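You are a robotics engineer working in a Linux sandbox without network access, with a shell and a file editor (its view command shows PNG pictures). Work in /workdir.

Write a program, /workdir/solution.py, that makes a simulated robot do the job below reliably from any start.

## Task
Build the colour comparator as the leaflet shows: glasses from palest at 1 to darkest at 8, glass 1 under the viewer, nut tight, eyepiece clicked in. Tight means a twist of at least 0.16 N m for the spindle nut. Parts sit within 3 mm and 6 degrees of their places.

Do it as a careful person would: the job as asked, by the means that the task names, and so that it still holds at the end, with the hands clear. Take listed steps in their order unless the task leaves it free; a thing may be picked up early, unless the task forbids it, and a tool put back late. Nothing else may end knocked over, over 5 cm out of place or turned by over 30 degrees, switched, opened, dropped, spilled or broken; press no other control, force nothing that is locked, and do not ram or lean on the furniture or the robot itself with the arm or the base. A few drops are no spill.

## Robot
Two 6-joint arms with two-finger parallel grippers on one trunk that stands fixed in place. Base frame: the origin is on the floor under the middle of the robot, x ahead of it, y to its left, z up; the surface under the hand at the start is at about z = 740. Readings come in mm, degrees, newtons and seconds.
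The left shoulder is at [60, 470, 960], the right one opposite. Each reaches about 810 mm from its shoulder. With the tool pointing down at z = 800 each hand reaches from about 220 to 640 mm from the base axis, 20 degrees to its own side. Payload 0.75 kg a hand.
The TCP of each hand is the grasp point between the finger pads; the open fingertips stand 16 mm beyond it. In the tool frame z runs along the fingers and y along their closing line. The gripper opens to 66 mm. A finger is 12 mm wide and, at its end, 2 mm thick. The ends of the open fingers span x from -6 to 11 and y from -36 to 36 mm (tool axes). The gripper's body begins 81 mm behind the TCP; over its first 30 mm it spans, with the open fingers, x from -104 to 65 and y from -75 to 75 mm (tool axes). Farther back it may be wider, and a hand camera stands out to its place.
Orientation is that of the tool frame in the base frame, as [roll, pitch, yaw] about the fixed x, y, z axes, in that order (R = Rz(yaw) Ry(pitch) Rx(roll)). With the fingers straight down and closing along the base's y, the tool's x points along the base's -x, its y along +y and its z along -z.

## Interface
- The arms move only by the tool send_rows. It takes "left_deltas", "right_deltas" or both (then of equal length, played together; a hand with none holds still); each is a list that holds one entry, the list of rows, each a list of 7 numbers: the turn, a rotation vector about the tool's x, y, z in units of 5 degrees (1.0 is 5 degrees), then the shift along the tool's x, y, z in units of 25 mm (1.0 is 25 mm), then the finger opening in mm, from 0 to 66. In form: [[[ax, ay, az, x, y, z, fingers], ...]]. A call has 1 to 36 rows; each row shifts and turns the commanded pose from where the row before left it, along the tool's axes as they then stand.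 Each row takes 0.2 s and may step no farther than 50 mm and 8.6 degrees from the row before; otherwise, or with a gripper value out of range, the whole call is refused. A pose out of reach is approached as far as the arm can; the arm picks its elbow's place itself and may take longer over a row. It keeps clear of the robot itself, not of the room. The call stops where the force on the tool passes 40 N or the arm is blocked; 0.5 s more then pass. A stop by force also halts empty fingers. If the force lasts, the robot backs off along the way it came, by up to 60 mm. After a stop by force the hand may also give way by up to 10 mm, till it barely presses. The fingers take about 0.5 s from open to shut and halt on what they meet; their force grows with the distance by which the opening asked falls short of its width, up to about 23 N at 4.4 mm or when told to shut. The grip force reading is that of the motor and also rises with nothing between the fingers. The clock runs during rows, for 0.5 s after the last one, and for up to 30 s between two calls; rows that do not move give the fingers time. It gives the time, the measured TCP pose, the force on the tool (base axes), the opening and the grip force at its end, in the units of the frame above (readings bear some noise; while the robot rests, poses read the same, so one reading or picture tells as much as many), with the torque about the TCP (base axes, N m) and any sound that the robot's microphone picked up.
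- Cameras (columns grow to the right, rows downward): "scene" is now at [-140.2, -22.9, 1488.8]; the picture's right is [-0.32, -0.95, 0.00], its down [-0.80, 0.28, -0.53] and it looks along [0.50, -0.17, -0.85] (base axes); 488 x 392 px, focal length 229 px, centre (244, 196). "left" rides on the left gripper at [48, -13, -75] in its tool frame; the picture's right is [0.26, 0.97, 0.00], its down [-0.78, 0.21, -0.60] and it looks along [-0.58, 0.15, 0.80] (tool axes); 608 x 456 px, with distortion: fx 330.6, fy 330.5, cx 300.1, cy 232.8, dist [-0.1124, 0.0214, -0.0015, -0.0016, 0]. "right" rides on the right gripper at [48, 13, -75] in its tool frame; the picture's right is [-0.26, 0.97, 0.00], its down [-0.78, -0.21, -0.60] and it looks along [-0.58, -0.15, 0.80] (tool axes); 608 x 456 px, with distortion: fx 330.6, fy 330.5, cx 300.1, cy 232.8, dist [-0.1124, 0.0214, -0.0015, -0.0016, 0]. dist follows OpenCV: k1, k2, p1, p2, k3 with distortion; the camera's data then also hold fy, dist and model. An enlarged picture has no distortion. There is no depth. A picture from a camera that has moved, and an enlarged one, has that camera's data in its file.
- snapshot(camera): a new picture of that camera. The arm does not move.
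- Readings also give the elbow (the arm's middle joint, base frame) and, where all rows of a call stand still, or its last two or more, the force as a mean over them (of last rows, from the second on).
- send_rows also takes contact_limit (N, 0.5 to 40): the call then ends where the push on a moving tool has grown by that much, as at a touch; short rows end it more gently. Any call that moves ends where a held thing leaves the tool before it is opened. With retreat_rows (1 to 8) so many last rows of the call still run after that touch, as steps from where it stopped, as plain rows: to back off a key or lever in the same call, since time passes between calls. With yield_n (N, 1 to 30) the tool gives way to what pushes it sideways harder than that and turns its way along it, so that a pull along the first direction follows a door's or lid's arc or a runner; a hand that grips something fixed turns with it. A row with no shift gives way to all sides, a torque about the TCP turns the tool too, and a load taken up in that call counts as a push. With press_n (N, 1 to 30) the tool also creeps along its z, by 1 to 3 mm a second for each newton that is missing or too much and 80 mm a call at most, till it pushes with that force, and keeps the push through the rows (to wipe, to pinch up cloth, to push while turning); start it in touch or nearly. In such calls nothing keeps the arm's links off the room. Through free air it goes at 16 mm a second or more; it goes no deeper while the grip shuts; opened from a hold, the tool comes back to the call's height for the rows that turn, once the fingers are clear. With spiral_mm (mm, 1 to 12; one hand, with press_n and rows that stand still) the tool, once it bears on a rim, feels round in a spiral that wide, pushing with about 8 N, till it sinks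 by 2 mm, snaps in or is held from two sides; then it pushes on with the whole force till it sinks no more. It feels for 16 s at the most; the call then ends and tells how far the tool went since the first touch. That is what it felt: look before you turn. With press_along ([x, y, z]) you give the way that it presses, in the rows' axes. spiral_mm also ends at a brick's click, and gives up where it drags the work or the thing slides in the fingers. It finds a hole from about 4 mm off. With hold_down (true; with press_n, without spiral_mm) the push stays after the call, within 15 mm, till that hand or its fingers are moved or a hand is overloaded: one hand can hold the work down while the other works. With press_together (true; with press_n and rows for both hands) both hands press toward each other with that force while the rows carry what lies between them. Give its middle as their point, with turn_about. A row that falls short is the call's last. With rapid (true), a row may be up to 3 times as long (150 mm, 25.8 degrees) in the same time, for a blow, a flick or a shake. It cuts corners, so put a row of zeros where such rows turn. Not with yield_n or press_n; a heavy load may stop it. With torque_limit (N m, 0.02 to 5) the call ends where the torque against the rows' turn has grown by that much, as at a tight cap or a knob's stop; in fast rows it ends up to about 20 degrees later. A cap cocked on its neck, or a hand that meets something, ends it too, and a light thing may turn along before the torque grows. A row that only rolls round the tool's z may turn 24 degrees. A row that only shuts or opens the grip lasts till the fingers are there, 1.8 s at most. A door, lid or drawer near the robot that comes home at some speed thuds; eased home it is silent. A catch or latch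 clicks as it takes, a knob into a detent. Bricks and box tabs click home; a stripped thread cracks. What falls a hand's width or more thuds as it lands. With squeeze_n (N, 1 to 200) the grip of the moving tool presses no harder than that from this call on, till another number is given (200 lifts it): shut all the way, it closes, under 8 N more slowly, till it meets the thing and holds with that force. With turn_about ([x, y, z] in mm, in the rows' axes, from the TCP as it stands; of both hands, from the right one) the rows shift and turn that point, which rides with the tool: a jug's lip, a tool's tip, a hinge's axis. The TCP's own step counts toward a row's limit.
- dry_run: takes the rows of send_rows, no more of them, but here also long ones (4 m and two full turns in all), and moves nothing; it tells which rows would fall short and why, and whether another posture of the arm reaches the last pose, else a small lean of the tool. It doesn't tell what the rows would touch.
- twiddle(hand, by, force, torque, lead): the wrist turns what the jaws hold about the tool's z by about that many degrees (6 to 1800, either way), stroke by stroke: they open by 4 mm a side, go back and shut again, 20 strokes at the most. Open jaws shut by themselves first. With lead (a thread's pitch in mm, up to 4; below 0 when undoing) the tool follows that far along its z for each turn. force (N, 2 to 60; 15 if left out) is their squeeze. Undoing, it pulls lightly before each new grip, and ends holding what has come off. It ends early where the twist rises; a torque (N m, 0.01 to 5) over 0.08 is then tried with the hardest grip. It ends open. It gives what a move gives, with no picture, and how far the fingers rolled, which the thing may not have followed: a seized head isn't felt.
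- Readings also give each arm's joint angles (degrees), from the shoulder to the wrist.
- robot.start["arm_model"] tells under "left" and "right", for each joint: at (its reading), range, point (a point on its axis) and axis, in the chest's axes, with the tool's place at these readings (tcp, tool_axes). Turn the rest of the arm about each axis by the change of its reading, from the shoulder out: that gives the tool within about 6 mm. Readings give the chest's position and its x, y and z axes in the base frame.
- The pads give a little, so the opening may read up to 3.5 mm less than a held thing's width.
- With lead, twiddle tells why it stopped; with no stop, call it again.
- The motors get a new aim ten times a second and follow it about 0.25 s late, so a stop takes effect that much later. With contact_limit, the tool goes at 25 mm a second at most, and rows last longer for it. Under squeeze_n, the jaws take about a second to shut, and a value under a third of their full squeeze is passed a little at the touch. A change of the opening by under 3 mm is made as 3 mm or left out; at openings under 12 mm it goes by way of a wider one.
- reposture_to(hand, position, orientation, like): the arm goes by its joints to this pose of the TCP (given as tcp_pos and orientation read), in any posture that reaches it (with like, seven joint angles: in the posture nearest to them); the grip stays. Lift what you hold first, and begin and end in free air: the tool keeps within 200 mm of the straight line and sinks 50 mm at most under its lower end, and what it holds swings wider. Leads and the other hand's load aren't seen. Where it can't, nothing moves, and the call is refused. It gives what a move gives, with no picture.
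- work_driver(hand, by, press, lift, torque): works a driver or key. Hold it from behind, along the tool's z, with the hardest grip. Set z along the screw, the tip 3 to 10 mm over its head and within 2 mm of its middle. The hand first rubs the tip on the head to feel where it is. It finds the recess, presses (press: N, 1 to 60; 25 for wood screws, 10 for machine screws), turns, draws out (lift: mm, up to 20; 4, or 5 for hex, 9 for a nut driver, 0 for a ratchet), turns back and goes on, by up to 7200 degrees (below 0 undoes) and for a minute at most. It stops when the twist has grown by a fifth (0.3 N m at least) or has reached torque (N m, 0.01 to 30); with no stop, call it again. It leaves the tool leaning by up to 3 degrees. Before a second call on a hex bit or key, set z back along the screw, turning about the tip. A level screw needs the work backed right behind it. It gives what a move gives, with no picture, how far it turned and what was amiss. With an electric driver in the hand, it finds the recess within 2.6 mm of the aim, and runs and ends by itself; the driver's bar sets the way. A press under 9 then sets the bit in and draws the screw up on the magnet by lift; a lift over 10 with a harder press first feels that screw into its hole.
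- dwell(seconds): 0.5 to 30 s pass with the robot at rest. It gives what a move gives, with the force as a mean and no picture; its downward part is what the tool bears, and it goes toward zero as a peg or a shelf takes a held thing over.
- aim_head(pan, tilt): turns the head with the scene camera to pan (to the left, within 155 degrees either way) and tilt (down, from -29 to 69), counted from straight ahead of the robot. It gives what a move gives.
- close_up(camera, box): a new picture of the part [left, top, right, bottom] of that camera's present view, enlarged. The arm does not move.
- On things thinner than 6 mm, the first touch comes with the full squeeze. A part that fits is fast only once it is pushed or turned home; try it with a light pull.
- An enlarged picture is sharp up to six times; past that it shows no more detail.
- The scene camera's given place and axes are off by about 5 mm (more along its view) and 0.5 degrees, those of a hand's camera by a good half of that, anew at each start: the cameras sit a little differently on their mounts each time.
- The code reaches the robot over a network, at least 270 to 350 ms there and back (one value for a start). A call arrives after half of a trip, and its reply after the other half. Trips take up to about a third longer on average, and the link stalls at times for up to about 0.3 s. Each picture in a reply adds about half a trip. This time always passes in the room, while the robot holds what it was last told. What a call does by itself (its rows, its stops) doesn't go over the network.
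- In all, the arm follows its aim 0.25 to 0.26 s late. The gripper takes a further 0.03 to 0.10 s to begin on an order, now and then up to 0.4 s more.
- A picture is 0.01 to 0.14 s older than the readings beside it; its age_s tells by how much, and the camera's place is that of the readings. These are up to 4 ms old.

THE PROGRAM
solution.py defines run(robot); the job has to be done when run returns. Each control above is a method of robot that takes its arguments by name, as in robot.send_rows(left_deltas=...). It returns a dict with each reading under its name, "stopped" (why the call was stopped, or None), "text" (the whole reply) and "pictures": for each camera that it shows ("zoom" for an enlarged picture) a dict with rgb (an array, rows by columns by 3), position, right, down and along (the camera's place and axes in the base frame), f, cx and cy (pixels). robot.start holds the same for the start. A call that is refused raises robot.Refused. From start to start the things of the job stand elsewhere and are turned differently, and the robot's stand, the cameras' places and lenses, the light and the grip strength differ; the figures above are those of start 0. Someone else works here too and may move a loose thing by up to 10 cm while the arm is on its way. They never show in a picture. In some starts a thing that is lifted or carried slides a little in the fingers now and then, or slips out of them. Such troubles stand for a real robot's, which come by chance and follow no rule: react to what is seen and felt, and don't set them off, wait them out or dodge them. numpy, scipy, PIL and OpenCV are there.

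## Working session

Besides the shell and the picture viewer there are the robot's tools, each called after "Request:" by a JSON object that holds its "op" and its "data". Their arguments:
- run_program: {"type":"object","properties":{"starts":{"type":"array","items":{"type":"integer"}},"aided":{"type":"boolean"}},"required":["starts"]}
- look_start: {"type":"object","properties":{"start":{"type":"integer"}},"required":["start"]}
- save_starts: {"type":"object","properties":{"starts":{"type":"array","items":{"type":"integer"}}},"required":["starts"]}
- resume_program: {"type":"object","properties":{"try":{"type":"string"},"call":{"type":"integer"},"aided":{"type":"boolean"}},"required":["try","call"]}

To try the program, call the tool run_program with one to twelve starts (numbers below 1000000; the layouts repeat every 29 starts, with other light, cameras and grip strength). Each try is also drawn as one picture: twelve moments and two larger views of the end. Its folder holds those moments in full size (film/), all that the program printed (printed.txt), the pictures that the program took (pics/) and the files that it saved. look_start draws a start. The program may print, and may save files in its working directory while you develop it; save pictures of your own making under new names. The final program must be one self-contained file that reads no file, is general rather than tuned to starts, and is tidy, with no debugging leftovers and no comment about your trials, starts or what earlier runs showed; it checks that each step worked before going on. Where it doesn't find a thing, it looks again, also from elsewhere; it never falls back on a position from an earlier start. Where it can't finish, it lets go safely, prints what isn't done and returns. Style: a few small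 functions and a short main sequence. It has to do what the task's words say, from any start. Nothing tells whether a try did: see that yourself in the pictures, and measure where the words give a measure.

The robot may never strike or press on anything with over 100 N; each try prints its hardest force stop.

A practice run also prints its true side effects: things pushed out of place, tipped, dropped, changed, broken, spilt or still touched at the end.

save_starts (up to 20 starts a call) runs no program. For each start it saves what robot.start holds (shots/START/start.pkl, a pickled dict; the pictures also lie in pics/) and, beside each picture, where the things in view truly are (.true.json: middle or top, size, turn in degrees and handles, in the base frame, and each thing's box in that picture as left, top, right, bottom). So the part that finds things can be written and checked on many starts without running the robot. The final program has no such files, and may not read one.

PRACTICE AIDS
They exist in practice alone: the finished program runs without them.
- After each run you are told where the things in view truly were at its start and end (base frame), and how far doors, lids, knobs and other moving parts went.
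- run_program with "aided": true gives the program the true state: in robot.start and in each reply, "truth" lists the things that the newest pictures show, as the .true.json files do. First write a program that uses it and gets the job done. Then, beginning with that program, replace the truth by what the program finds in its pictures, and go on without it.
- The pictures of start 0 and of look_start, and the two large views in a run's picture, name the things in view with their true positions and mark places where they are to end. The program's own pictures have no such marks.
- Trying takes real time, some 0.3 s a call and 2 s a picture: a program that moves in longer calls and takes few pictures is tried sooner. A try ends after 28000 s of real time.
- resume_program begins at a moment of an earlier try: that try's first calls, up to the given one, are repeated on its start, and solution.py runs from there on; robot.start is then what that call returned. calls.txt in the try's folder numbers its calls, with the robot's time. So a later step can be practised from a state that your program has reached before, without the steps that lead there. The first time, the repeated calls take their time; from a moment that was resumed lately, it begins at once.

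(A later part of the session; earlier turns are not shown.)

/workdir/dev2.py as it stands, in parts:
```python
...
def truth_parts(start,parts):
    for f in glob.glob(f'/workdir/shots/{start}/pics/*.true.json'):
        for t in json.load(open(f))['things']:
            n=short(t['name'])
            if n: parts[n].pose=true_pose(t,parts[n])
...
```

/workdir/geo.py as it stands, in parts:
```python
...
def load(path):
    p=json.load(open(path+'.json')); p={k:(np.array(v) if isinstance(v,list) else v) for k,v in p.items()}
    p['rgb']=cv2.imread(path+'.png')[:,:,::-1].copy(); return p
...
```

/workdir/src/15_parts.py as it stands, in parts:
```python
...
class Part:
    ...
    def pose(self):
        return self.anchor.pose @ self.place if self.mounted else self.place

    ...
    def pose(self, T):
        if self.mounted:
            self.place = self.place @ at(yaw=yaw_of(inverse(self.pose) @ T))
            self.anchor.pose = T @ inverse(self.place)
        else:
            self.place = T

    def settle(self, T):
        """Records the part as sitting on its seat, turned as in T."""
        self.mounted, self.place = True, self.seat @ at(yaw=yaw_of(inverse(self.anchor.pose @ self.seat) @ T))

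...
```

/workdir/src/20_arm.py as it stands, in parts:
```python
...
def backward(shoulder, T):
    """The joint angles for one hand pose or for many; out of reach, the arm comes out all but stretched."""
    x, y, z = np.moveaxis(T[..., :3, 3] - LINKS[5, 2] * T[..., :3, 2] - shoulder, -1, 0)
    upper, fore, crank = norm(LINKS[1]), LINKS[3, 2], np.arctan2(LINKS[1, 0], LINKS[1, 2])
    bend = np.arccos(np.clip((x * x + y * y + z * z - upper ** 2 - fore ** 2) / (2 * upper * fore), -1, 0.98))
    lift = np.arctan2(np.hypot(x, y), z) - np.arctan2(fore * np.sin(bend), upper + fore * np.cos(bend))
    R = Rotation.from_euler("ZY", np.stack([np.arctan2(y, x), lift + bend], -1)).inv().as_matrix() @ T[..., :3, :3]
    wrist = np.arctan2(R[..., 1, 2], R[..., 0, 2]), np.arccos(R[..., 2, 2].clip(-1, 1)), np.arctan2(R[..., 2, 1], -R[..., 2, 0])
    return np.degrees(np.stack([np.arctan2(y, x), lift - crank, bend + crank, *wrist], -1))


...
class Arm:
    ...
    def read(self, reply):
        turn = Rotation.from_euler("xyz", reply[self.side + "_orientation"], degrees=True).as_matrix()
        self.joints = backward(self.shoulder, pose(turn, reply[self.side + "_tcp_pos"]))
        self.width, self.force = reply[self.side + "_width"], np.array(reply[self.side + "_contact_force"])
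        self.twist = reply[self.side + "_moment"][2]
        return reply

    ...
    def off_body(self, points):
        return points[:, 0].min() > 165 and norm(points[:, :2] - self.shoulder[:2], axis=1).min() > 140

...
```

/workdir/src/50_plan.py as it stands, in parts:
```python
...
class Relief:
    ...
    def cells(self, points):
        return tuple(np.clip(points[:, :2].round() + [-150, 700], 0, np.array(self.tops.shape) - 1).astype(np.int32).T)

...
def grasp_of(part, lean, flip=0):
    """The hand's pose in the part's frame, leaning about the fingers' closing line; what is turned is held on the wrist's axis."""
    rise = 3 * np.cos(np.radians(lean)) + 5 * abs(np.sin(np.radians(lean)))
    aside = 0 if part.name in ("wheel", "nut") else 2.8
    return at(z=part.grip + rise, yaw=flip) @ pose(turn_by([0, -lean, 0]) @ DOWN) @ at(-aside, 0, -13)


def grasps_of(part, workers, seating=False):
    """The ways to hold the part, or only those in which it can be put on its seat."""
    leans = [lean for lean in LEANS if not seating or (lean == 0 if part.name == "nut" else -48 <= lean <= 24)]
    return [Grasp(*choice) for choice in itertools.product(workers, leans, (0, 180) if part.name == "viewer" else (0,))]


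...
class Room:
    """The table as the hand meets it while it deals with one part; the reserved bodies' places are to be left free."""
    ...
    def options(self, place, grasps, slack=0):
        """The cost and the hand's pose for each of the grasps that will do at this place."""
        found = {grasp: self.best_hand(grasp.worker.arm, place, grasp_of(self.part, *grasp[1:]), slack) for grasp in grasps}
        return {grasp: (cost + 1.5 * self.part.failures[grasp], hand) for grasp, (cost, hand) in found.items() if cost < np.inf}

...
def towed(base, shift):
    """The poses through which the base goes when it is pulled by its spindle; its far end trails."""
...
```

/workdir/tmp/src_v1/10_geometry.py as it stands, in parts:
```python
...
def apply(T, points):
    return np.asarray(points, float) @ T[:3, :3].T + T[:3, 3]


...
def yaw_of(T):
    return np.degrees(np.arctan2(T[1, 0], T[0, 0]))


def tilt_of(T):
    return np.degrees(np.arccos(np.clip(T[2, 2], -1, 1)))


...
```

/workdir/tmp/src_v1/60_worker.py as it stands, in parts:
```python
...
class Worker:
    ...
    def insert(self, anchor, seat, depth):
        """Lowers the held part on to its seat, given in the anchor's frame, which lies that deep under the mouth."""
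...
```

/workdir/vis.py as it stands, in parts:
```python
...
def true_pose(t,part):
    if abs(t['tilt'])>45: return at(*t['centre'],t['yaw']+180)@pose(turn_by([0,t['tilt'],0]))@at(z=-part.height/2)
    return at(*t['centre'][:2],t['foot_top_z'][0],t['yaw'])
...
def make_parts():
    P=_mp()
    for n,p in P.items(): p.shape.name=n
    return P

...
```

```bash
cd /workdir && cat src/60_worker.py src/70_job.py; cat dev2.py devmount.py plantest.py
```

```text
# ---------------------------------------------------------------- taking and putting

class Trouble(Exception):
    """Something is not as it was expected."""


class Worker:
    """An arm with its camera, and the part which it holds."""

    def __init__(self, robot, side, parts):
        self.robot, self.parts = robot, parts
        self.arm = Arm(robot, side)
        self.eye = Eye(robot, self.arm)
        self.held, self.hold = None, None

    def others(self, *but):
        return [part for part in self.parts.values() if part.pose is not None and part not in (self.held, *but)]

    def bulk(self):
        """Points on the hand and on what it holds, in the tool frame."""
        if self.held:
            return np.vstack([hand_points(opening_for(self.held)), apply(self.hold, self.held.corners)])
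        return hand_points(round(self.arm.opening))

    def travel(self, goal):
        """Goes to the goal, no higher than is needed to pass over all that lies between."""
        arm, relief, points = self.arm, Relief(self.others(), 14), self.bulk()
        way = [forward(arm.shoulder, joints) for joints in arm.line(arm.hand, goal, 15)]
        level = 24 + max(T[2, 3] - relief.clearance(apply(T, points)) for T in way)
        start, end = (at(z=max(0, level - T[2, 3])) @ T for T in (arm.hand, goal))
        if start[2, 3] > arm.hand[2, 3] + 8:
            arm.move(start)
        arm.move(end, rest=2)
        if arm.hand[2, 3] > goal[2, 3] + 8:
            arm.move(goal, stride=18)

    def view(self, part, *points):
        """A close-up of a part, or of these points."""
        screens = [(solid, other.pose) for other in self.others(part) for solid in other.shape.solids
                   if norm((other.pose - part.pose)[:2, 3]) < 80 + other.span + part.span]
        return self.eye.view(np.vstack(points or [apply(part.pose, part.shape.points)]), screens)

    def look(self, part, view=None):
        """Measures where the filter's target is."""
        view = view or self.view(part)
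        load = [(solid, self.arm.hand @ self.hold) for solid in self.held.shape.solids] if self.held else []
        view.screens += load
        return self.eye.observe(view)

    def regard(self, doubt=1.0):
        """Measures how the held part sits in the fingers."""
        arm, part = self.arm, self.held
        part.pose = arm.hand @ self.hold
        view = self.view(part)
        H = slopes(lambda step: arm.hand @ at(2.8, 0, 14) @ nudged(np.eye(4), step) @ at(-2.8, 0, -14) @ self.hold, np.zeros(6))
        spread = H @ variances(1.2, 0.4, 1.0, 0.6, 1.5, 1.5) @ H.T * doubt ** 2
        T, share, _ = view.fit(part.shape, arm.hand @ self.hold, spread)
        if share > 0.6:
            self.hold = inverse(arm.hand) @ T
        return share > 0.6

    def pick(self, part, hand):
        arm, eye, grasp = self.arm, self.eye, inverse(part.pose) @ hand
        arm.opening = opening_for(part)
        self.travel(at(z=headroom(part)) @ hand)
        eye.attend(part, variances(4, 4, 0.7, 0.3, 0.3, 3))
        if not self.look(part):
            raise Trouble(f"the {part.name} is not where it was")
        goal = part.pose @ grasp
        arm.lower(goal, [headroom(part) - 8, headroom(part) - 18, 8, 3, 0.3])
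        arm.grip(0)
        self.held, self.hold = part, inverse(arm.hand) @ part.pose
        self.hold[1, 3] -= apply(self.hold, [0, 0, part.grip])[1]

    def lift(self, height):
        """Raises the held part and sees that it has come along."""
        self.arm.move(at(z=height) @ self.arm.hand, stride=20)
        self.check_hold()

    def check_hold(self):
        part = self.held
        if abs(self.arm.width - 2 * part.radius) > 4 or not (self.regard() or self.regard(3)):
            raise Trouble(f"the {part.name} is not in the fingers")

    def release(self, opening, rise):
        arm, part = self.arm, self.held
        part.pose, self.held = arm.hand @ self.hold, None
        arm.grip(opening)
        arm.move(at(z=rise) @ arm.hand, stride=15)

    def set_down(self, hand):
        """Stands the held part on the table, with the hand in that pose."""
        arm, part = self.arm, self.held
        self.travel(at(z=22) @ hand)
        self.check_hold()
        arm.lower(hand, [12, 5, 1.5, 0])
        self.release(opening_for(part), 30)

    def insert(self, anchor, seat, depth):
        """Lowers the held part on to its seat, given in the anchor's frame, which lies that deep under the mouth."""
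        arm, part = self.arm, self.held

        def above(height):
            return at(z=height) @ anchor.pose @ seat @ inverse(self.hold)

        self.travel(above(depth + 20))
        self.check_hold()
        self.eye.attend(anchor, variances(3, 3, 1, 0.4, 0.4, 3))
        if not self.look(anchor):
            raise Trouble(f"the {anchor.name} is not where it was")
        arm.lower(above(depth), [12, 8, 5, 2.5, 0.5, -2])
        if depth > 12:
            arm.move(above(6), stride=6)
        arm.lower(above(0), [2, 0, -1.5])


# ---------------------------------------------------------------- the job

LEANS = (0, 12, -12, 24, -24, 36, -36, 48, -48, 60)
RELAY = 4


def route(workers, room, ends):
    """The first leg of the cheapest way to bring the part to where ends[worker, lean] are the costs of putting it.

    Gives the worker, its hand's pose for the pick and, unless that is the last leg, for setting the part down."""
    part = room.part

    def options(place):
        found = {key: room.best_hand(key[0].arm, place, grasp_of(part, key[1])) for key in itertools.product(workers, LEANS)}
        return {key: option for key, option in found.items() if option[0] < np.inf}

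    picks, onward = options(part.pose), {key: (cost, None) for key, cost in ends.items()}
    if min((cost + ends.get(key, np.inf) for key, (cost, _) in picks.items()), default=np.inf) > RELAY:
        stages = [(norm((spot - part.pose)[:2, 3]) / 200, options(spot)) for spot in room.free_spots()]
        for _ in range(2):
            for detour, stage in stages:
                rest = min((cost + onward[key][0] for key, (cost, _) in stage.items() if key in onward), default=np.inf)
                for key, (cost, hand) in stage.items():
                    if RELAY + detour + cost + rest < onward.get(key, [np.inf])[0]:
                        onward[key] = RELAY + detour + cost + rest, hand
    key = min(picks.keys() & onward.keys(), key=lambda key: picks[key][0] + onward[key][0], default=None)
    if key is None:
        raise Trouble(f"neither hand can get at the {part.name}")
    log("  route", part.name, key[0].arm.side, key[1], "cost %.1f + %.1f" % (picks[key][0], onward[key][0]), None if onward[key][1] is None else onward[key][1][:3, 3].round())
    return key[0], picks[key][1], onward[key][1]
"""dev harness: call counting, checkpoints, logging"""
import sys; sys.path.insert(0,'/workdir')
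from vis import *
import json,time
LIMIT=dict(seconds=600,calls=400)
class Watchdog(BaseException): pass
class Rec:
    def __init__(s,robot,n=0):
        s._r=robot; s.start=robot.start; s.Refused=robot.Refused; s.n=n; s.calls=[]; s.last=robot.start; s.t0=time.time()
    def __getattr__(s,n):
        if n.startswith('__'): raise AttributeError(n)
        def f(**k):
            if time.time()-s.t0>LIMIT['seconds'] or len(s.calls)>LIMIT['calls']: raise Watchdog('out of time')
            r=getattr(s._r,n)(**k); s.n+=1
            s.calls.append(dict(n=s.n,name=n,args=k,reply={a:b for a,b in r.items() if a!='pictures'}))
            if 'clock' in r: s.last=r
            if r.get('stopped'): log('   [%d] %s STOPPED: %s'%(s.n,n,r['stopped']))
            return r
        return f
class _P(pickle.Pickler):
    def persistent_id(s,o): return 'robot' if isinstance(o,Rec) else None
def save_state(rec,obj,name):
    with open(f'state_{name}.pkl','wb') as f: _P(f).dump((rec.n,obj))
    pickle.dump(rec.calls,open('calls.pkl','wb'))
    log('CHECKPOINT',name,'call',rec.n)
def load_state(rec,path):
    class U(pickle.Unpickler):
        def persistent_load(s,p): return rec
    rec.n,obj=U(open(path,'rb')).load(); return obj
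def truth_parts(start,parts):
    for f in glob.glob(f'/workdir/shots/{start}/pics/*.true.json'):
        for t in json.load(open(f))['things']:
            n=short(t['name'])
            if n: parts[n].pose=true_pose(t,parts[n])
def tr(reply,*names):
    for t in reply.get('truth',[]):
        if short(t['name']) in names: log('   truth',short(t['name']),t['centre'],'yaw',t['yaw'],'tilt',t['tilt'],t['foot_top_z'])
def dev(f):
    def run(robot):
        rec=Rec(robot); trace_fits(log=log)
        try: f(rec)
        except BaseException:
            import traceback; log(traceback.format_exc()); print('EXCEPTION',traceback.format_exc()[-300:])
        pickle.dump(rec.calls,open('calls.pkl','wb'))
    return run
from dev2 import *
def setup(robot,path):
    W=load_state(robot,path); Ws=list(W.values()); parts=Ws[0].parts
    fresh=make_parts()
    for n in parts: fresh[n].pose=parts[n].pose; parts[n]=fresh[n]
    return W,Ws,parts
def park(Ws,but=None):
    for o in Ws:
        P=pose(DOWN,[330,o.arm.shoulder[1],1000])
        if o is not but and norm((o.arm.hand-P)[:3,3])>50: o.travel(P)
def fetch(robot,Ws,name,anchor,seat,leans):
    parts=Ws[0].parts; p=parts[name]
    for _ in range(4):
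        room=Room(parts,p); spins=None if name!='viewer' else np.eye(4)[None]
        ends={(w,l):room.best_hand(w.arm,anchor.pose@seat,grasp_of(p,l),slack=5)[0] for w in Ws for l in leans}
        w,hand,stage=route(Ws,room,{k:c for k,c in ends.items() if c<np.inf})
        park(Ws,w); grasp=inverse(p.pose)@hand
        try: w.pick(p,hand)
        except Trouble as e:
            log('TROUBLE',e); park(Ws)
            for t in robot.snapshot(camera='scene')['truth']:
                n=short(t['name'])
                if n and n!='base' and t['foot_top_z'][0]<742: parts[n].pose=true_pose(t,parts[n])
            continue
        log('  width',w.arm.width,'err',gap(w.arm.hand,p.pose@grasp)); w.lift(25); log('  hold',gap(w.hold,inverse(grasp)))
        if stage is None: break
        w.set_down(stage); tr(robot.last,name); log('  believed',p.pose[:3,3])
    c,hand=room.best_hand(w.arm,anchor.pose@seat,inverse(w.hold),spins,slack=5)
    log('  put cost',c,backward(w.arm.shoulder,hand).round())
    return w,inverse(anchor.pose)@hand@w.hold
def seen(w,p,anchor,seat):
    S=inverse(anchor.pose)@p.pose; S=seat@at(yaw=yaw_of(inverse(seat)@S)); p.pose=anchor.pose@S
    v=w.view(p); T,sh,_=v.fit(p.shape,p.pose,variances(1.5,1.5,1.5,2,2,3)); log('  seen',sh,gap(T,p.pose))
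import sys; sys.path.insert(0,'/workdir')
from dev2 import *
import vis,time
vis.log=lambda *a: None
class R: start=pickle.load(open('/workdir/shots/0/start.pkl','rb'))
class W:
    def __init__(s,side): s.arm=Arm(R,side)
Ws=[W('right'),W('left')]; ims=[]
for s in (map(int,sys.argv[1:]) if sys.argv[1:] else range(20)):
    P=make_parts(); truth_parts(s,P)
    try:
        for n,t in pickle.load(open(f'/workdir/tmp/mos{s}.pkl','rb'))[1].items(): P[n].pose=true_pose(t,P[n])
    except FileNotFoundError: pass
    P={n:p for n,p in P.items() if p.pose is not None}
    t0=time.time(); shift=best_tow(P,Ws); t1=time.time()-t0; way=towed(P['base'],shift); aside=in_the_way(P,way)
    out=[]; t0=time.time()
    try:
        for p in aside:
            g,h,pl=route(Room(P,p,[(P['base'].shape.solids[0],T) for T in way]),Ws,{}); p.pose=pl
        if shift.any():
            o=Room(P,P['base']).options(P['base'].pose@at(-40),grasps_of(P['base'],Ws)); g=min(o,key=lambda g:o[g][0]); out.append('tow:%s%d(%.1f)'%(g.worker.arm.side[0],g.lean,o[g][0]))
        P['base'].pose=way[-1]
        for n,p in P.items():
            if not p.anchor: continue
            txt=n[:3]+':'
            for _ in range(4):
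                room=Room(P,p); ends=room.options(p.anchor.pose@p.seat,grasps_of(p,Ws,True),5)
                g,h,pl=route(room,Ws,ends); txt+='%s%d'%(g.worker.arm.side[0],g.lean)
                if pl is None: break
                p.pose=pl; txt+='>'
            p.settle(p.anchor.pose); out.append(txt)
    except Trouble as e: out.append('!!! '+str(e))
    sp=apply(way[-1],[-40,0,0])
    print(s,shift,'turn %.0f'%wrap(yaw_of(way[-1])-yaw_of(way[0])),[p.name for p in aside],'R %.0f L %.0f'%tuple(norm((sp-w.arm.shoulder)[:2]) for w in Ws),'%.0f+%.0fs'%(t1,time.time()-t0),' '.join(out),flush=True)
```

```bash
cd /workdir && python - <<'E'
import re
s=open('src/20_arm.py').read()
old=s[s.index('    R = Rotation.from_euler("ZY"'):s.index('    wrist = np.arctan2')]
new='''    angles = np.stack([np.arctan2(y, x), lift + bend], -1)
    R = Rotation.from_euler("ZY", angles.reshape(-1, 2)).inv().as_matrix().reshape(*x.shape, 3, 3) @ T[..., :3, :3]
'''
s=s.replace(old,new)
open('src/20_arm.py','w').write(s)
E
cat vis.py; timeout 550 python plantest.py 0 1 2 3 4 2>&1 | tail -30
```

```text
"""dev: load the src parts into one namespace + drawing helpers"""
import glob,pickle,sys,os
_ns=globals()
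for _f in sorted(glob.glob('/workdir/src/*.py')): exec(compile(open(_f).read(),_f,'exec'),_ns)
np.set_printoptions(precision=2,suppress=True,linewidth=170)
def undist(p):
    if 'dist' not in p: return p
    K=np.array([[p['f'],0,p['cx']-.5],[0,p['fy'],p['cy']-.5],[0,0,1]]); K2=K.copy(); K2[1,1]=p['f']
    q=dict(p,rgb=cv2.undistort(p['rgb'],K,np.array(p['dist'],float),None,K2)); del q['dist']; return q
def overlay(view,items,img=None,scale=1,text=''):
    if img is None: img=cv2.resize(view.rgb[:,:,::-1],None,fx=scale,fy=scale,interpolation=cv2.INTER_CUBIC)
    for k,(shape,T) in enumerate(items):
        _,px,_=view.outline(shape,T)
        for u in px: cv2.circle(img,tuple(int(round(v)) for v in (u+.5)*scale-.5),1,[(0,255,0),(255,0,255),(0,255,255)][k%3],-1)
    if text: cv2.putText(img,text,(3,30),0,.5,(0,0,255),1)
    return img
def grid(ims,cols,fn='/workdir/tmp/m.png',scale=1):
    h=max(i.shape[0] for i in ims); w=max(i.shape[1] for i in ims); rows=(len(ims)+cols-1)//cols
    M=np.zeros((rows*h,cols*w,3),np.uint8)
    for k,i in enumerate(ims): M[(k//cols)*h:(k//cols)*h+i.shape[0],(k%cols)*w:(k%cols)*w+i.shape[1]]=i
    if scale!=1: M=cv2.resize(M,None,fx=scale,fy=scale,interpolation=cv2.INTER_AREA)
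    cv2.imwrite(fn,M)
def readpose(r,h): return pose(Rotation.from_euler('xyz',r[h+'_orientation'],degrees=True).as_matrix(), r[h+'_tcp_pos'])
NAMES={'comparator base':'base','daylight filter':'filter','colour wheel':'wheel','wheel cover':'cover','sample cell':'cell','light shield':'shield','prism viewer':'viewer','spindle nut':'nut','eyepiece':'eyepiece'}
def short(n): return NAMES.get(n, n.split()[0] if 'glass' in n else None)
def true_pose(t,part):
    if abs(t['tilt'])>45: return at(*t['centre'],t['yaw']+180)@pose(turn_by([0,t['tilt'],0]))@at(z=-part.height/2)
    return at(*t['centre'][:2],t['foot_top_z'][0],t['yaw'])
def trace_fits(folder='.',save=True,log=print):
    """logs every View.fit, saves an overlay and the data for replays"""
    orig=View.fit; n=[0]
    def fit(self,shape,expected,spread,*more,**named):
        import time; t=time.process_time(); T,share,I=orig(self,shape,expected,spread,*more,**named); n[0]+=1
        log('  fit%03d %-8s share %.2f n %d'%(n[0],getattr(shape,'name',''),share,len(self.outline(shape,T)[0])),'inn',gap(T,expected).round(1),'sd',np.sqrt(np.diag(spread)).round(1),'%.1fs'%(time.process_time()-t))
        if save:
            cv2.imwrite(f'{folder}/fit{n[0]:03d}.jpg',overlay(self,[(shape,T)],text='%d %.2f'%(n[0],share)))
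            pickle.dump(dict(png=cv2.imencode('.png',self.rgb)[1],f=self.f,centre=self.centre,camera=self.camera,screens=[(s.corners,P) for s,P in self.screens],name=getattr(shape,'name',''),expected=expected,spread=spread,T=T,share=share),open(f'{folder}/fit{n[0]:03d}.pkl','wb'))
        return T,share,I
    View.fit=fit
def load_fit(path):
    d=pickle.load(open(path,'rb'))
    d['view']=View(dict(rgb=cv2.imdecode(d['png'],1),f=d['f'],cx=d['centre'][0]+.5,cy=d['centre'][1]+.5),d['camera'],[(Solid(c),P) for c,P in d['screens']])
    return d
_mp=make_parts
def make_parts():
    P=_mp()
    for n,p in P.items(): p.shape.name=n
    return P

_out=[None]
def log(*a):
    if _out[0] is None: _out[0]=open('out.txt','w')
    print(*a,file=_out[0],flush=True)
Traceback (most recent call last):
  File "/workdir/plantest.py", line 28, in <module>
    g,h,pl=route(room,Ws,ends); txt+='%s%d'%(g.worker.arm.side[0],g.lean)
           ~~~~~^^^^^^^^^^^^^^
  File "/workdir/src/70_job.py", line 13, in route
    part = room.part
           ^^^^^^^^^
AttributeError: 'list' object has no attribute 'part'
```

```bash
cd /workdir && mkdir -p tmp/old && mv src/60_worker.py src/70_job.py tmp/old/ && (timeout 550 python plantest.py 0 1 2 3 4 5 6 7 8 9 2>&1 | tail -30 > tmp/p1.txt &  timeout 550 python plantest.py 10 11 12 13 14 15 16 17 18 19 2>&1 | tail -30 > tmp/p2.txt; wait; sleep 2; cat tmp/p1.txt tmp/p2.txt)
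```

```text
0 [0 0] turn 0 [] R 550 L 714 0+2s fil:r0 whe:l-48 whi:r24 cre:r-36 yel:l-36 gol:l-36 ora:l-36 red:r12 bro:r12 bla:l0>r0 cov:r0 nut:r0 cel:r0 shi:r0 vie:r0 eye:r-48
1 [-60   0] turn -15 [] R 547 L 595 0+1s tow:r12(2.1) fil:r12 whe:l12 whi:l0 cre:l12 yel:l24 gol:l24 ora:l-24 red:l-12 bro:l0 bla:l0 cov:r0 nut:r0 cel:l0 shi:r24 vie:r24 eye:r-48
2 [-160  -20] turn -7 [] R 532 L 655 1+2s tow:r24(3.1) fil:r0 whe:l-36 whi:l24 cre:l24 yel:r24 gol:l24 ora:r12 red:r-36 bro:l0>r12 bla:l24 cov:r0 nut:r0 cel:r0 shi:r0 vie:r0 eye:r-48
3 [-140    0] turn 36 [] R 573 L 563 0+3s tow:l24(2.6) fil:l12 whe:l0 whi:l12 cre:l12 yel:l0 gol:l0 ora:l0 red:l0 bro:l12 bla:l-12 cov:r12 nut:l0 cel:r0 shi:r0 vie:r-12 eye:r90>r-48
4 [-40 -20] turn 11 [] R 566 L 659 1+3s tow:r12(2.3) fil:l-48 whe:l24 whi:l-36 cre:l-36 yel:l24 gol:l24 ora:l-24 red:r12 bro:r24 bla:l0>r12 cov:r-12 nut:r0 cel:r-24 shi:r0 vie:r0 eye:r0
5 [-40 -40] turn 10 [] R 541 L 731 1+10s tow:r12(2.1) fil:r0 whe:l-48 whi:l0>r0 cre:r24 yel:r24 gol:r12 ora:r0 red:l-48 bro:r24 bla:l0>r0 cov:r0 nut:r0 cel:r0 shi:r-24 vie:r0 eye:r90>r-48
6 [  0 -40] turn 0 [] R 570 L 703 1+4s tow:r12(2.1) fil:r12 whe:l-48 whi:l0>r0 cre:r-36 yel:r0 gol:l-36 ora:r24 red:l-36 !!! neither hand can bring the brown
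7 [-40 -40] turn 12 [] R 556 L 636 1+5s tow:r12(2.4) fil:l-36 whe:l24 whi:l-36 cre:l-36 yel:r12 gol:l12 ora:l-12 red:r-36 bro:l24 bla:l-36 cov:r-24 nut:r0 cel:r0 shi:r0 vie:r0 eye:r90>r-48
8 [-40   0] turn 1 [] R 555 L 813 1+8s tow:r24(2.5) fil:r0 whe:l-36>r12 whi:r24 cre:r24 yel:r24 gol:l-12>r24 ora:l0>r24 red:r-36 bro:r24 bla:l0>r0 cov:r12 nut:r0 cel:r0 shi:r0 vie:r0 !!! neither hand can bring the eyepiece
9 [-100 -100] turn -27 ['nut'] R 559 L 692 0+7s tow:l36(3.2) fil:l24 whe:l-36 whi:l24 cre:l-36 yel:l0>r12 gol:l0>r0 ora:r-24 red:l-36 bro:l24 bla:l24 cov:r-24 nut:r0 cel:r24 shi:r24 vie:r-24 eye:r90>r-48
10 [-140  -20] turn 36 ['cream', 'cell'] R 522 L 628 0+9s tow:r24(2.5) fil:l24 whe:l-24 whi:r24 cre:r0 yel:l24 gol:l-36 ora:l12 red:l12 bro:l24 bla:r-48 cov:r0 nut:r0 cel:r12 shi:r-36 vie:r0 eye:r90>r-48
11 [0 0] turn 0 [] R 690 L 574 1+15s fil:l0 whe:l12 whi:l0 cre:l0 yel:l0 gol:l12 ora:l12 red:l12 bro:l-36 bla:l-24 cov:r-36 nut:r0>l0 cel:l0 shi:l24 vie:r-48 eye:r90>r-48
12 [0 0] turn 0 [] R 577 L 683 1+10s fil:r12 whe:l-36 whi:l24 cre:l-36 yel:l-48 gol:r-24 ora:r12 red:r0 bro:r0 bla:l24 cov:r-24 nut:r0 cel:r24 shi:r24 vie:r0>r-24
13 [-40 160] turn -3 ['wheel', 'red'] R 819 L 515 0+13s tow:l24(2.5) fil:l0 whe:l0 whi:l0 yel:l0 gol:l0 ora:l24 red:l0 bla:l0 cov:r0>l0 nut:l0 cel:r-24>l12 shi:r0>l12 vie:r0>l12 eye:l60>l12
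14 [-120   40] turn 7 ['cell'] R 543 L 646 0+1s tow:r12(2.2) fil:r0 whe:l24 whi:l-24 cre:l12 yel:l24 gol:r24 ora:l-36 red:r12 bro:l-36 cov:r0 nut:r0 cel:l12 shi:r0 vie:r0 eye:r-48
15 [0 0] turn 0 [] R 719 L 542 0+1s !!! neither hand can bring the filter
16 [-80   0] turn -3 ['white'] R 611 L 548 0+5s tow:l12(2.1) fil:r-24 whe:l0 whi:l12 cre:l12 gol:l-24 ora:l0 bro:l0 bla:l0 cov:r12 nut:l0 cel:l24 shi:r-36 vie:r-36 eye:r90>l-48
17 [-100  -40] turn -25 ['red', 'brown'] R 539 L 661 0+9s tow:r24(2.5) fil:l24 whe:l24 whi:r24 cre:l24 yel:l-36 gol:l0>r12 red:r12 bro:r0 bla:l12 cov:r-36 nut:r0 cel:r24 shi:l12 vie:r12 !!! neither hand can bring the eyepiece
18 [-60 -20] turn 16 ['cell'] R 667 L 560 1+5s tow:l12(2.1) whe:l12 whi:l12 cre:l12 yel:l0 gol:l0 ora:l-36 red:l0 bro:l12 bla:l24 cov:r24 nut:r0>l0 cel:l24 shi:r24 vie:r-36 eye:r-48
19 [0 0] turn 0 [] R 512 L 805 1+7s fil:r0 whe:l12>r24 whi:l0>r0 yel:r12 gol:r0 ora:r0 red:r-36 bro:r0 bla:l0>r0 cov:r-12 nut:r0 cel:r0 shi:r0 vie:r-12 eye:r-48
```

```bash
cd /workdir && cat an_l.py | head -40; cat > tmp/a.py <<'E'
import sys; sys.path.insert(0,'/workdir')
from dev2 import *
import vis
for s,n in ((6,'brown'),(8,'eyepiece'),(15,'filter'),(17,'eyepiece')):
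    P=make_parts(); truth_parts(s,P)
    try:
        for k,t in pickle.load(open(f'/workdir/tmp/mos{s}.pkl','rb'))[1].items(): P[k].pose=true_pose(t,P[k])
    except FileNotFoundError: pass
    p=P[n]; print(s,n,p.pose[:3,3],round(tilt_of(p.pose)),p.pose[:3,2],'R %.0f L %.0f'%(norm(p.pose[:2,3]-[60,-470]),norm(p.pose[:2,3]-[60,470])))
    for q in P.values():
        if q.pose is not None and q is not p and norm((q.pose-p.pose)[:2,3])<130+q.span: print('    ',q.name,q.pose[:3,3],round(yaw_of(q.pose)))
E
python - < tmp/a.py
```

```text
import json,glob,numpy as np,cv2
S={'L':np.array([60,470]),'R':np.array([60,-470])}
ims=[]
col=dict(white=(255,255,255),cream=(200,240,255),yellow=(0,255,255),gold=(0,190,230),orange=(0,130,255),red=(0,0,220),brown=(30,60,110),black=(0,0,0))
def layout(s):
    th={}
    for f in glob.glob(f'shots/{s}/pics/*.true.json'):
        for x in json.load(open(f))['things']: th[x['name']]=x
    return th
if __name__=='__main__':
  for s in range(20):
    th=layout(s); k=.36
    im=np.full((int(560*k),int(1300*k),3),150,np.uint8)
    P=lambda p:(int((650-p[1])*k),int((760-p[0])*k))
    for h in S:
        for r in (590,660): cv2.circle(im,P(S[h]),int(r*k),(110,110,110) if r>600 else (0,110,0),1)
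    for n,x in th.items():
        c=np.array(x['centre'][:2]); a=np.radians(x['yaw']); R=np.array([[np.cos(a),-np.sin(a)],[np.sin(a),np.cos(a)]])
        if n in('comparator base','prism viewer'):
            pts=[P(c+R@(np.array(x['size'][:2])/2*v)) for v in ((1,1),(1,-1),(-1,-1),(-1,1))]
            cv2.polylines(im,[np.array(pts)],True,(0,0,0) if 'base' in n else (160,160,0),1)
            if 'base' in n:
                cv2.circle(im,P(c+R@[-40,0]),int(58*k),(0,0,0),1); cv2.circle(im,P(c+R@[88,0]),2,(0,0,255),-1)
        elif 'glass' in n: cv2.circle(im,P(c),4,col[n.split()[0]],-1)
        elif x['size'][0]<130:
            cv2.circle(im,P(c),int(x['size'][0]/2*k),(255,0,0),1); cv2.putText(im,n.split()[-1][:2],P(c),0,.35,(0,0,0))
    cv2.putText(im,str(s),(3,15),0,.5,(0,0,0)); cv2.rectangle(im,(0,0),im.shape[1::-1],(0,0,0)); ims.append(im)
    far={n.split()[0] if 'glass' in n else n.split()[-1]:int(min(np.linalg.norm(np.array(x['centre'][:2])-S[h]) for h in S)) for n,x in th.items()}
    print(s,{n:r for n,r in far.items() if r>590})
  cv2.imwrite('tmp/m.png',np.vstack([np.hstack(ims[i:i+4]) for i in range(0,20,4)]))
6 brown [595. -23. 740.] 0 [0. 0. 1.] R 697 L 728
     base [485. -90. 740.] -90
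     cream [502.  69. 740.] 70
     gold [628. 112. 740.] 50
8 eyepiece [ 403.61 -301.78  752.93] 87 [0.99 0.09 0.05] R 383 L 845
     base [ 538. -190.  740.] -177
     filter [ 424. -424.  740.] 171
     viewer [ 343. -352.  740.] 77
15 filter [592.   8. 740.] 0 [ 0. -0.  1.] R 715 L 705
     base [477.  79. 740.] -83
     gold [606. 101. 740.] -165
     cover [ 560. -153.  740.] 74
17 eyepiece [ 514.97 -198.55  752.93] 87 [-0.83 -0.56  0.05] R 530 L 809
     base [523.   2. 740.] 99
     cover [ 639. -240.  740.] 124
     cell [ 422. -276.  740.] 17
```

```bash
cd /workdir && cat > tmp/a.py <<'E'
import sys; sys.path.insert(0,'/workdir')
from dev2 import *
import vis
class R: start=pickle.load(open('/workdir/shots/0/start.pkl','rb'))
class W:
    def __init__(s,side): s.arm=Arm(R,side)
Ws=[W('right'),W('left')]
s=8
P=make_parts(); truth_parts(s,P)
for k,t in pickle.load(open(f'/workdir/tmp/mos{s}.pkl','rb'))[1].items(): P[k].pose=true_pose(t,P[k])
P['base'].pose=towed(P['base'],np.array([-40,0]))[-1]
for n,p in P.items():
    if p.anchor and n!='eyepiece': p.settle(p.anchor.pose)
p=P['eyepiece']; room=Room(P,p)
print({(g.worker.arm.side,g.lean):round(c,1) for g,(c,h) in room.options(p.pose,grasps_of(p,Ws)).items()})
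print({(g.worker.arm.side,g.lean):round(c,1) for g,(c,h) in room.options(p.anchor.pose@p.seat,grasps_of(p,Ws,True),5).items()})
for lean in (90,-90,60,-60,48,-48):
    hands=p.pose@p.spins@grasp_of(p,lean); hands = hands[(np.abs(hands[:, 2, 1]) < 0.1) & (hands[:, 2, 2] < -0.4)]
    for h in hands:
        pts=apply(h,room.points); c=pts[:,2]-room.tight.tops[room.tight.cells(pts)]
        print(lean,backward(Ws[0].arm.shoulder,h).round(),Ws[0].arm.off_body(pts),c.min().round(),room.points[c.argmin()])
E
python - < tmp/a.py
```

```text
{}
{('right', 0): np.float64(0.0), ('right', 12): np.float64(0.1), ('right', -12): np.float64(0.1), ('right', 24): np.float64(0.5), ('right', -24): np.float64(0.6), ('right', -36): np.float64(1.2), ('right', -48): np.float64(2.0)}
90 [ 25.  29. 109.  -2.  39.  22.] True -12.0 [-22.  75. -81.]
-90 [  26.   29.  111.   -2.   38. -158.] True 11.0 [-2.2 19.5 16. ]
60 [21. 47. 80.  7. 80. 13.] True -34.0 [-22.  75. -81.]
-60 [  21.   46.   81.    7.   79. -167.] True -32.0 [ 22. -75. -81.]
48 [20. 56. 66.  9. 96. 13.] True -49.0 [-22.  75. -81.]
-48 [  20.   55.   68.    9.   95. -167.] True -46.0 [ 22. -75. -81.]
```

```bash
cd /workdir && ls runs | tail -12; ls runs/028_start0 runs/030_start0 | grep -v fit | head -40; cat solution.py; grep -l "torque_limit" runs/*/calls.txt | head; ls tmp/*.py tmp/src_v1; df -h /workdir | tail -1; du -sh runs
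```

```text
020_start0
021_start0
022_start0
023_start0
023_start3
024_start0
025_start0
026_start0
027_start0
028_start0
029_start0
030_start0
runs/028_start0:
calls.pkl
calls.txt
film
film.png
out.txt
pics
printed.txt
solution.py
state_tight.pkl

runs/030_start0:
calls.pkl
calls.txt
film
film.png
out.txt
pics
printed.txt
solution.py
state_cell.pkl
state_shield.pkl
state_viewer.pkl
import sys; sys.path.insert(0,'/workdir')
from devmount import *
@dev
def run(robot):
    W,Ws,parts=setup(robot,'/workdir/runs/028_start0/state_tight.pkl'); base,wheel=parts['base'],parts['wheel']
    parts['nut'].pose=base.pose@at(-40,0,80)
    p=parts['cell']; seat=at(52,0,24)
    w,S=fetch(robot,Ws,'cell',base,seat,(0,12,-12,-24,24)); w.insert(base,S,10); tr(robot.last,'cell'); w.arm.lower(base.pose@S@inverse(w.hold),[-4,-7]); tr(robot.last,'cell'); w.release(41,35); tr(robot.last,'cell'); seen(w,p,base,seat)
    save_state(robot,W,'cell')
    p=parts['shield']; seat=at(52,0,34)
    w,S=fetch(robot,Ws,'shield',base,seat,(0,12,-12,-24,24)); w.insert(base,S,65); tr(robot.last,'shield','cell'); w.release(50,35); tr(robot.last,'shield','cell'); seen(w,p,base,seat)
    save_state(robot,W,'shield')
    p=parts['viewer']; seat=at(42.5,0,95)
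    w,S=fetch(robot,Ws,'viewer',base,seat,(0,12,-12,-24,24)); w.insert(base,S,9); tr(robot.last,'viewer','shield'); w.release(62,35); tr(robot.last,'viewer','shield'); seen(w,p,base,seat)
    save_state(robot,W,'viewer')
    p=parts['eyepiece']; seat=at(-6.5,0,15.4); v=parts['viewer']
    w,S=fetch(robot,Ws,'eyepiece',v,seat,(0,12,-12,-24,24,-36,-48)); w.insert(v,S,10.6); tr(robot.last,'eyepiece','viewer')
    save_state(robot,W,'eye')
tmp/a.py
tmp/b.py
tmp/sol_mount.py

tmp/src_v1:
00_head.py
10_geometry.py
15_parts.py
20_arm.py
30_view.py
40_eye.py
45_survey.py
50_plan.py
60_worker.py
70_job.py
/dev/vda        252G  2.4G   79G   3% /
787M	runs
```

```bash
cd /workdir && cat runs/027_start0/solution.py runs/028_start0/solution.py; head -70 runs/028_start0/out.txt | cut -c1-200; diff tmp/src_v1/40_eye.py src/40_eye.py | head -30
```

```text
import sys; sys.path.insert(0,'/workdir')
from devmount import *
@dev
def run(robot):
    W,Ws,parts=setup(robot,'/workdir/runs/026_start0/state_nut.pkl'); base,wheel=parts['base'],parts['wheel']
    w=W['right']; a=w.arm; p=w.held=parts['nut']
    def roll(to,**o):
        aims=np.linspace(a.aim,np.r_[a.aim[:5],to],2+int(abs(to-a.aim[5])/8))[1:]
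        r=a.send(list(aims),**o); log('  roll',to,r['stopped'],r.get('sound'),a.joints[5].round(1),'F',a.force,'M',r['right_moment'],gap(a.hand@w.hold,base.pose@at(-40,0,88))[:3],a.width); tr(r,'nut','wheel','cover'); return r
    roll(-140)
    for k in range(10):
        r=roll(140,torque_limit=0.2)
        if r['stopped']: break
        a.grip(36); roll(-140)
        a.lower(base.pose@at(-40,0,88-1.5*(k+1),yaw_of(inverse(base.pose)@a.hand@w.hold))@inverse(w.hold),[0])
        a.grip(0,squeeze_n=15)
    log(r['text'])
    for k in range(4):
        r=robot.dwell(seconds=0.5); log(r['right_moment']); roll(a.aim[5]+2)
    w.release(40,35); robot.snapshot(camera=a.side); tr(robot.last,'nut','cover','wheel')
    save_state(robot,W,'tight')
import sys; sys.path.insert(0,'/workdir')
from devmount import *
@dev
def run(robot):
    W,Ws,parts=setup(robot,'/workdir/runs/026_start0/state_nut.pkl'); base,wheel=parts['base'],parts['wheel']
    w=W['right']; a=w.arm; p=w.held=parts['nut']; robot.n=191; a.resync(robot.start); a.opening=0
    def roll(to,**o):
        aims=np.linspace(a.aim,np.r_[a.aim[:5],to],2+int(abs(to-a.aim[5])/8))[1:]
        r=a.send(list(aims),**o); log('  roll %.1f'%to,r['stopped'],r.get('sound'),a.joints[5].round(1),'F',a.force,'M',r['right_moment'],gap(a.hand@w.hold,base.pose@at(-40,0,88))[:3],a.width,r['right_finger_force'],[(short(t['name']),t['yaw']) for t in r['truth'] if short(t['name']) in ('nut','wheel','cover')]); return r
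    r=roll(140,torque_limit=0.08); log(r['text'][-300:])
    for k in range(6): roll(a.aim[5]+1.5)
    roll(a.joints[5]); a.grip(0,squeeze_n=200)
    for k in range(12): r=roll(a.aim[5]+1.5)
    log(r['text'][-300:])
    roll(a.joints[5])
    w.release(40,35); robot.snapshot(camera=a.side); tr(robot.last,'nut','cover','wheel')
    save_state(robot,W,'tight')
   [192] send_rows STOPPED: stopped in row 25 (right hand): the torque grew by the amount asked; the commanded pose is now the measured one
  roll 140.0 stopped in row 25 (right hand): the torque grew by the amount asked; the commanded pose is now the measured one None 45.8 F [6.2 5.1 2. ] M [-0.17, 0.27, -0.12] [ -0.59  -0.66 -14.78] 26.
 joints allow a turn about the tool's z of: [130.0, -220.0]
chest position: [-0.1, 0.1, 959.9]
chest axes: [[1.0, 0.0, 0.0], [0.0, 1.0, 0.0], [0.0, 0.0, 1.0]]
head pan, tilt: [-18.9, 58.2]
stopped in row 25 (right hand): the torque grew by the amount asked; the commanded pose is now the measured one
  roll 47.3 None None 45.8 F [9.8 8.4 3.5] M [-0.21, 0.34, 0.12] [ -0.59  -0.66 -14.78] 26.7 14.1 [('wheel', -92.0), ('cover', 105.0), ('nut', -14.0)]
  roll 48.8 None None 47.1 F [11.4 10.   3.9] M [-0.18, 0.26, 0.2] [ -0.35  -0.62 -14.97] 26.7 12.9 [('wheel', -92.0), ('cover', 105.0), ('nut', -14.0)]
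  roll 50.3 None None 48.5 F [0.4 0.3 0.6] M [-0.27, 0.17, 0.24] [ -0.72  -0.65 -14.81] 26.7 13.7 [('wheel', -92.0), ('cover', 105.0), ('nut', -14.0)]
  roll 51.8 None None 50.4 F [-6.  -5.1  1. ] M [0.27, -0.2, 0.19] [ -0.73  -0.66 -14.75] 26.7 13.4 [('wheel', -92.0), ('cover', 105.0), ('nut', -15.0)]
  roll 53.3 None None 51.2 F [ 1.3  0.6 -0.3] M [-0.03, -0.08, 0.27] [ -0.87  -0.65 -14.78] 26.7 14.2 [('wheel', -92.0), ('cover', 105.0), ('nut', -16.0)]
  roll 54.8 None None 52.9 F [11.4  8.8  5.2] M [-0.13, 0.27, 0.22] [ -0.77  -0.55 -15.08] 26.9 13.8 [('wheel', -92.0), ('cover', 105.0), ('nut', -16.0)]
  roll 52.9 None None 52.6 F [ 0.  -1.1  0.5] M [0.06, -0.2, -0.03] [ -0.91  -0.53 -15.  ] 26.9 13.7 [('wheel', -92.0), ('cover', 105.0), ('nut', -16.0)]
  roll 54.4 None None 52.6 F [11.3  7.7  4.1] M [-0.24, 0.33, 0.26] [ -0.87  -0.53 -15.08] 26.7 22.0 [('wheel', -92.0), ('cover', 105.0), ('nut', -16.0)]
  roll 55.9 None None 54.3 F [-6.5 -5.4  0.4] M [0.15, -0.26, 0.21] [ -0.93  -0.56 -14.95] 26.7 22.1 [('wheel', -92.0), ('cover', 105.0), ('nut', -18.0)]
  roll 57.4 None None 55.4 F [-3.4 -3.2 -0.8] M [-0.07, -0.17, 0.33] [ -0.97  -0.51 -14.99] 26.7 22.4 [('wheel', -92.0), ('cover', 105.0), ('nut', -19.0)]
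  roll 58.9 None None 56.9 F [-8.8 -7.4 -0.2] M [0.16, -0.21, 0.31] [ -1.03  -0.55 -14.96] 26.7 22.3 [('wheel', -92.0), ('cover', 105.0), ('nut', -20.0)]
  roll 60.4 None None 58.3 F [6.8 5.5 2.6] M [-0.2, 0.34, 0.34] [ -0.96  -0.42 -15.09] 26.7 22.4 [('wheel', -92.0), ('cover', 105.0), ('nut', -21.0)]
  roll 61.9 None None 59.9 F [-7.2 -7.  -0.4] M [0.05, -0.18, 0.28] [ -0.99  -0.32 -15.04] 26.7 23.0 [('wheel', -92.0), ('cover', 105.0), ('nut', -22.0)]
  roll 63.4 None None 61.2 F [7.4 5.8 2.4] M [-0.17, 0.05, 0.33] [ -1.2   -0.2  -15.12] 26.7 22.9 [('wheel', -92.0), ('cover', 105.0), ('nut', -23.0)]
  roll 64.9 None None 62.6 F [6.5 5.3 3.6] M [-0.17, 0.26, 0.25] [ -1.37  -0.11 -15.09] 26.9 23.4 [('wheel', -92.0), ('cover', 105.0), ('nut', -23.0)]
  roll 66.4 None None 64.4 F [-8.  -5.5  0. ] M [0.32, -0.2, 0.28] [ -1.88  -0.22 -15.2 ] 26.9 23.2 [('wheel', -92.0), ('cover', 105.0), ('nut', -24.0)]
  roll 67.9 None None 65.9 F [9.7 9.  4.2] M [-0.2, 0.15, 0.35] [ -2.04  -0.02 -15.28] 26.9 23.3 [('wheel', -92.0), ('cover', 105.0), ('nut', -24.0)]
  roll 69.4 None None 67.3 F [10.7  9.4  4.9] M [-0.19, 0.16, 0.35] [ -2.25   0.1  -15.39] 26.9 22.9 [('wheel', -92.0), ('cover', 105.0), ('nut', -24.0)]
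  roll 70.9 None None 69.2 F [9.8 9.5 5. ] M [-0.2, 0.2, 0.31] [ -2.75   0.81 -15.09] 26.9 23.5 [('wheel', -92.0), ('cover', 105.0), ('nut', -24.0)]
5
right_joint angles: [40.2, 48.1, 0.0, 57.2, 2.1, 76.4, 69.2]
right_elbow: [260.9, -300.1, 1115.8]
right joints allow a turn about the tool's z of: [100.0, -240.0]
chest position: [-0.2, 0.1, 959.9]
chest axes: [[1.0, 0.0, 0.0002], [0.0, 1.0, 0.0], [-0.0002, 0.0, 1.0]]
head pan, tilt: [-18.9, 58.2]
  roll 69.2 None None 69.2 F [-1.7  0.9  2. ] M [0.13, -0.26, -0.1] [ -3.09   1.01 -15.12] 26.7 22.3 [('wheel', -92.0), ('cover', 105.0), ('nut', -24.0)]
   truth wheel [476.0, -111.0, 795.0] yaw -92.0 tilt 0 [785.0, 804.0]
   truth cover [475.0, -110.0, 812.0] yaw 105.0 tilt 0 [804.0, 820.0]
   truth nut [475.0, -110.0, 828.0] yaw -24.0 tilt 0 [820.0, 835.0]
CHECKPOINT tight call 216
38,39c38,39
<     def view(self, points, screens=()):
<         """A close-up of these points, with the fingers and the given bodies as things that may hide them."""
---
>     def view(self, points):
>         """A close-up of these points."""
43,44c43
<         fingers = [(solid, arm.hand) for solid in finger_solids(arm.width)]
<         return View(picture, arm.hand @ self.mount, fingers + list(screens))
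---
>         return View(picture, arm.hand @ self.mount)
50c49
<         view.camera, view.screens = self.mount, []
---
>         view.camera = self.mount
64c63
<     def observe(self, view, least=0.6):
---
>     def observe(self, view):
79c78
<         if share < least:
---
>         if share < FOUND:
```

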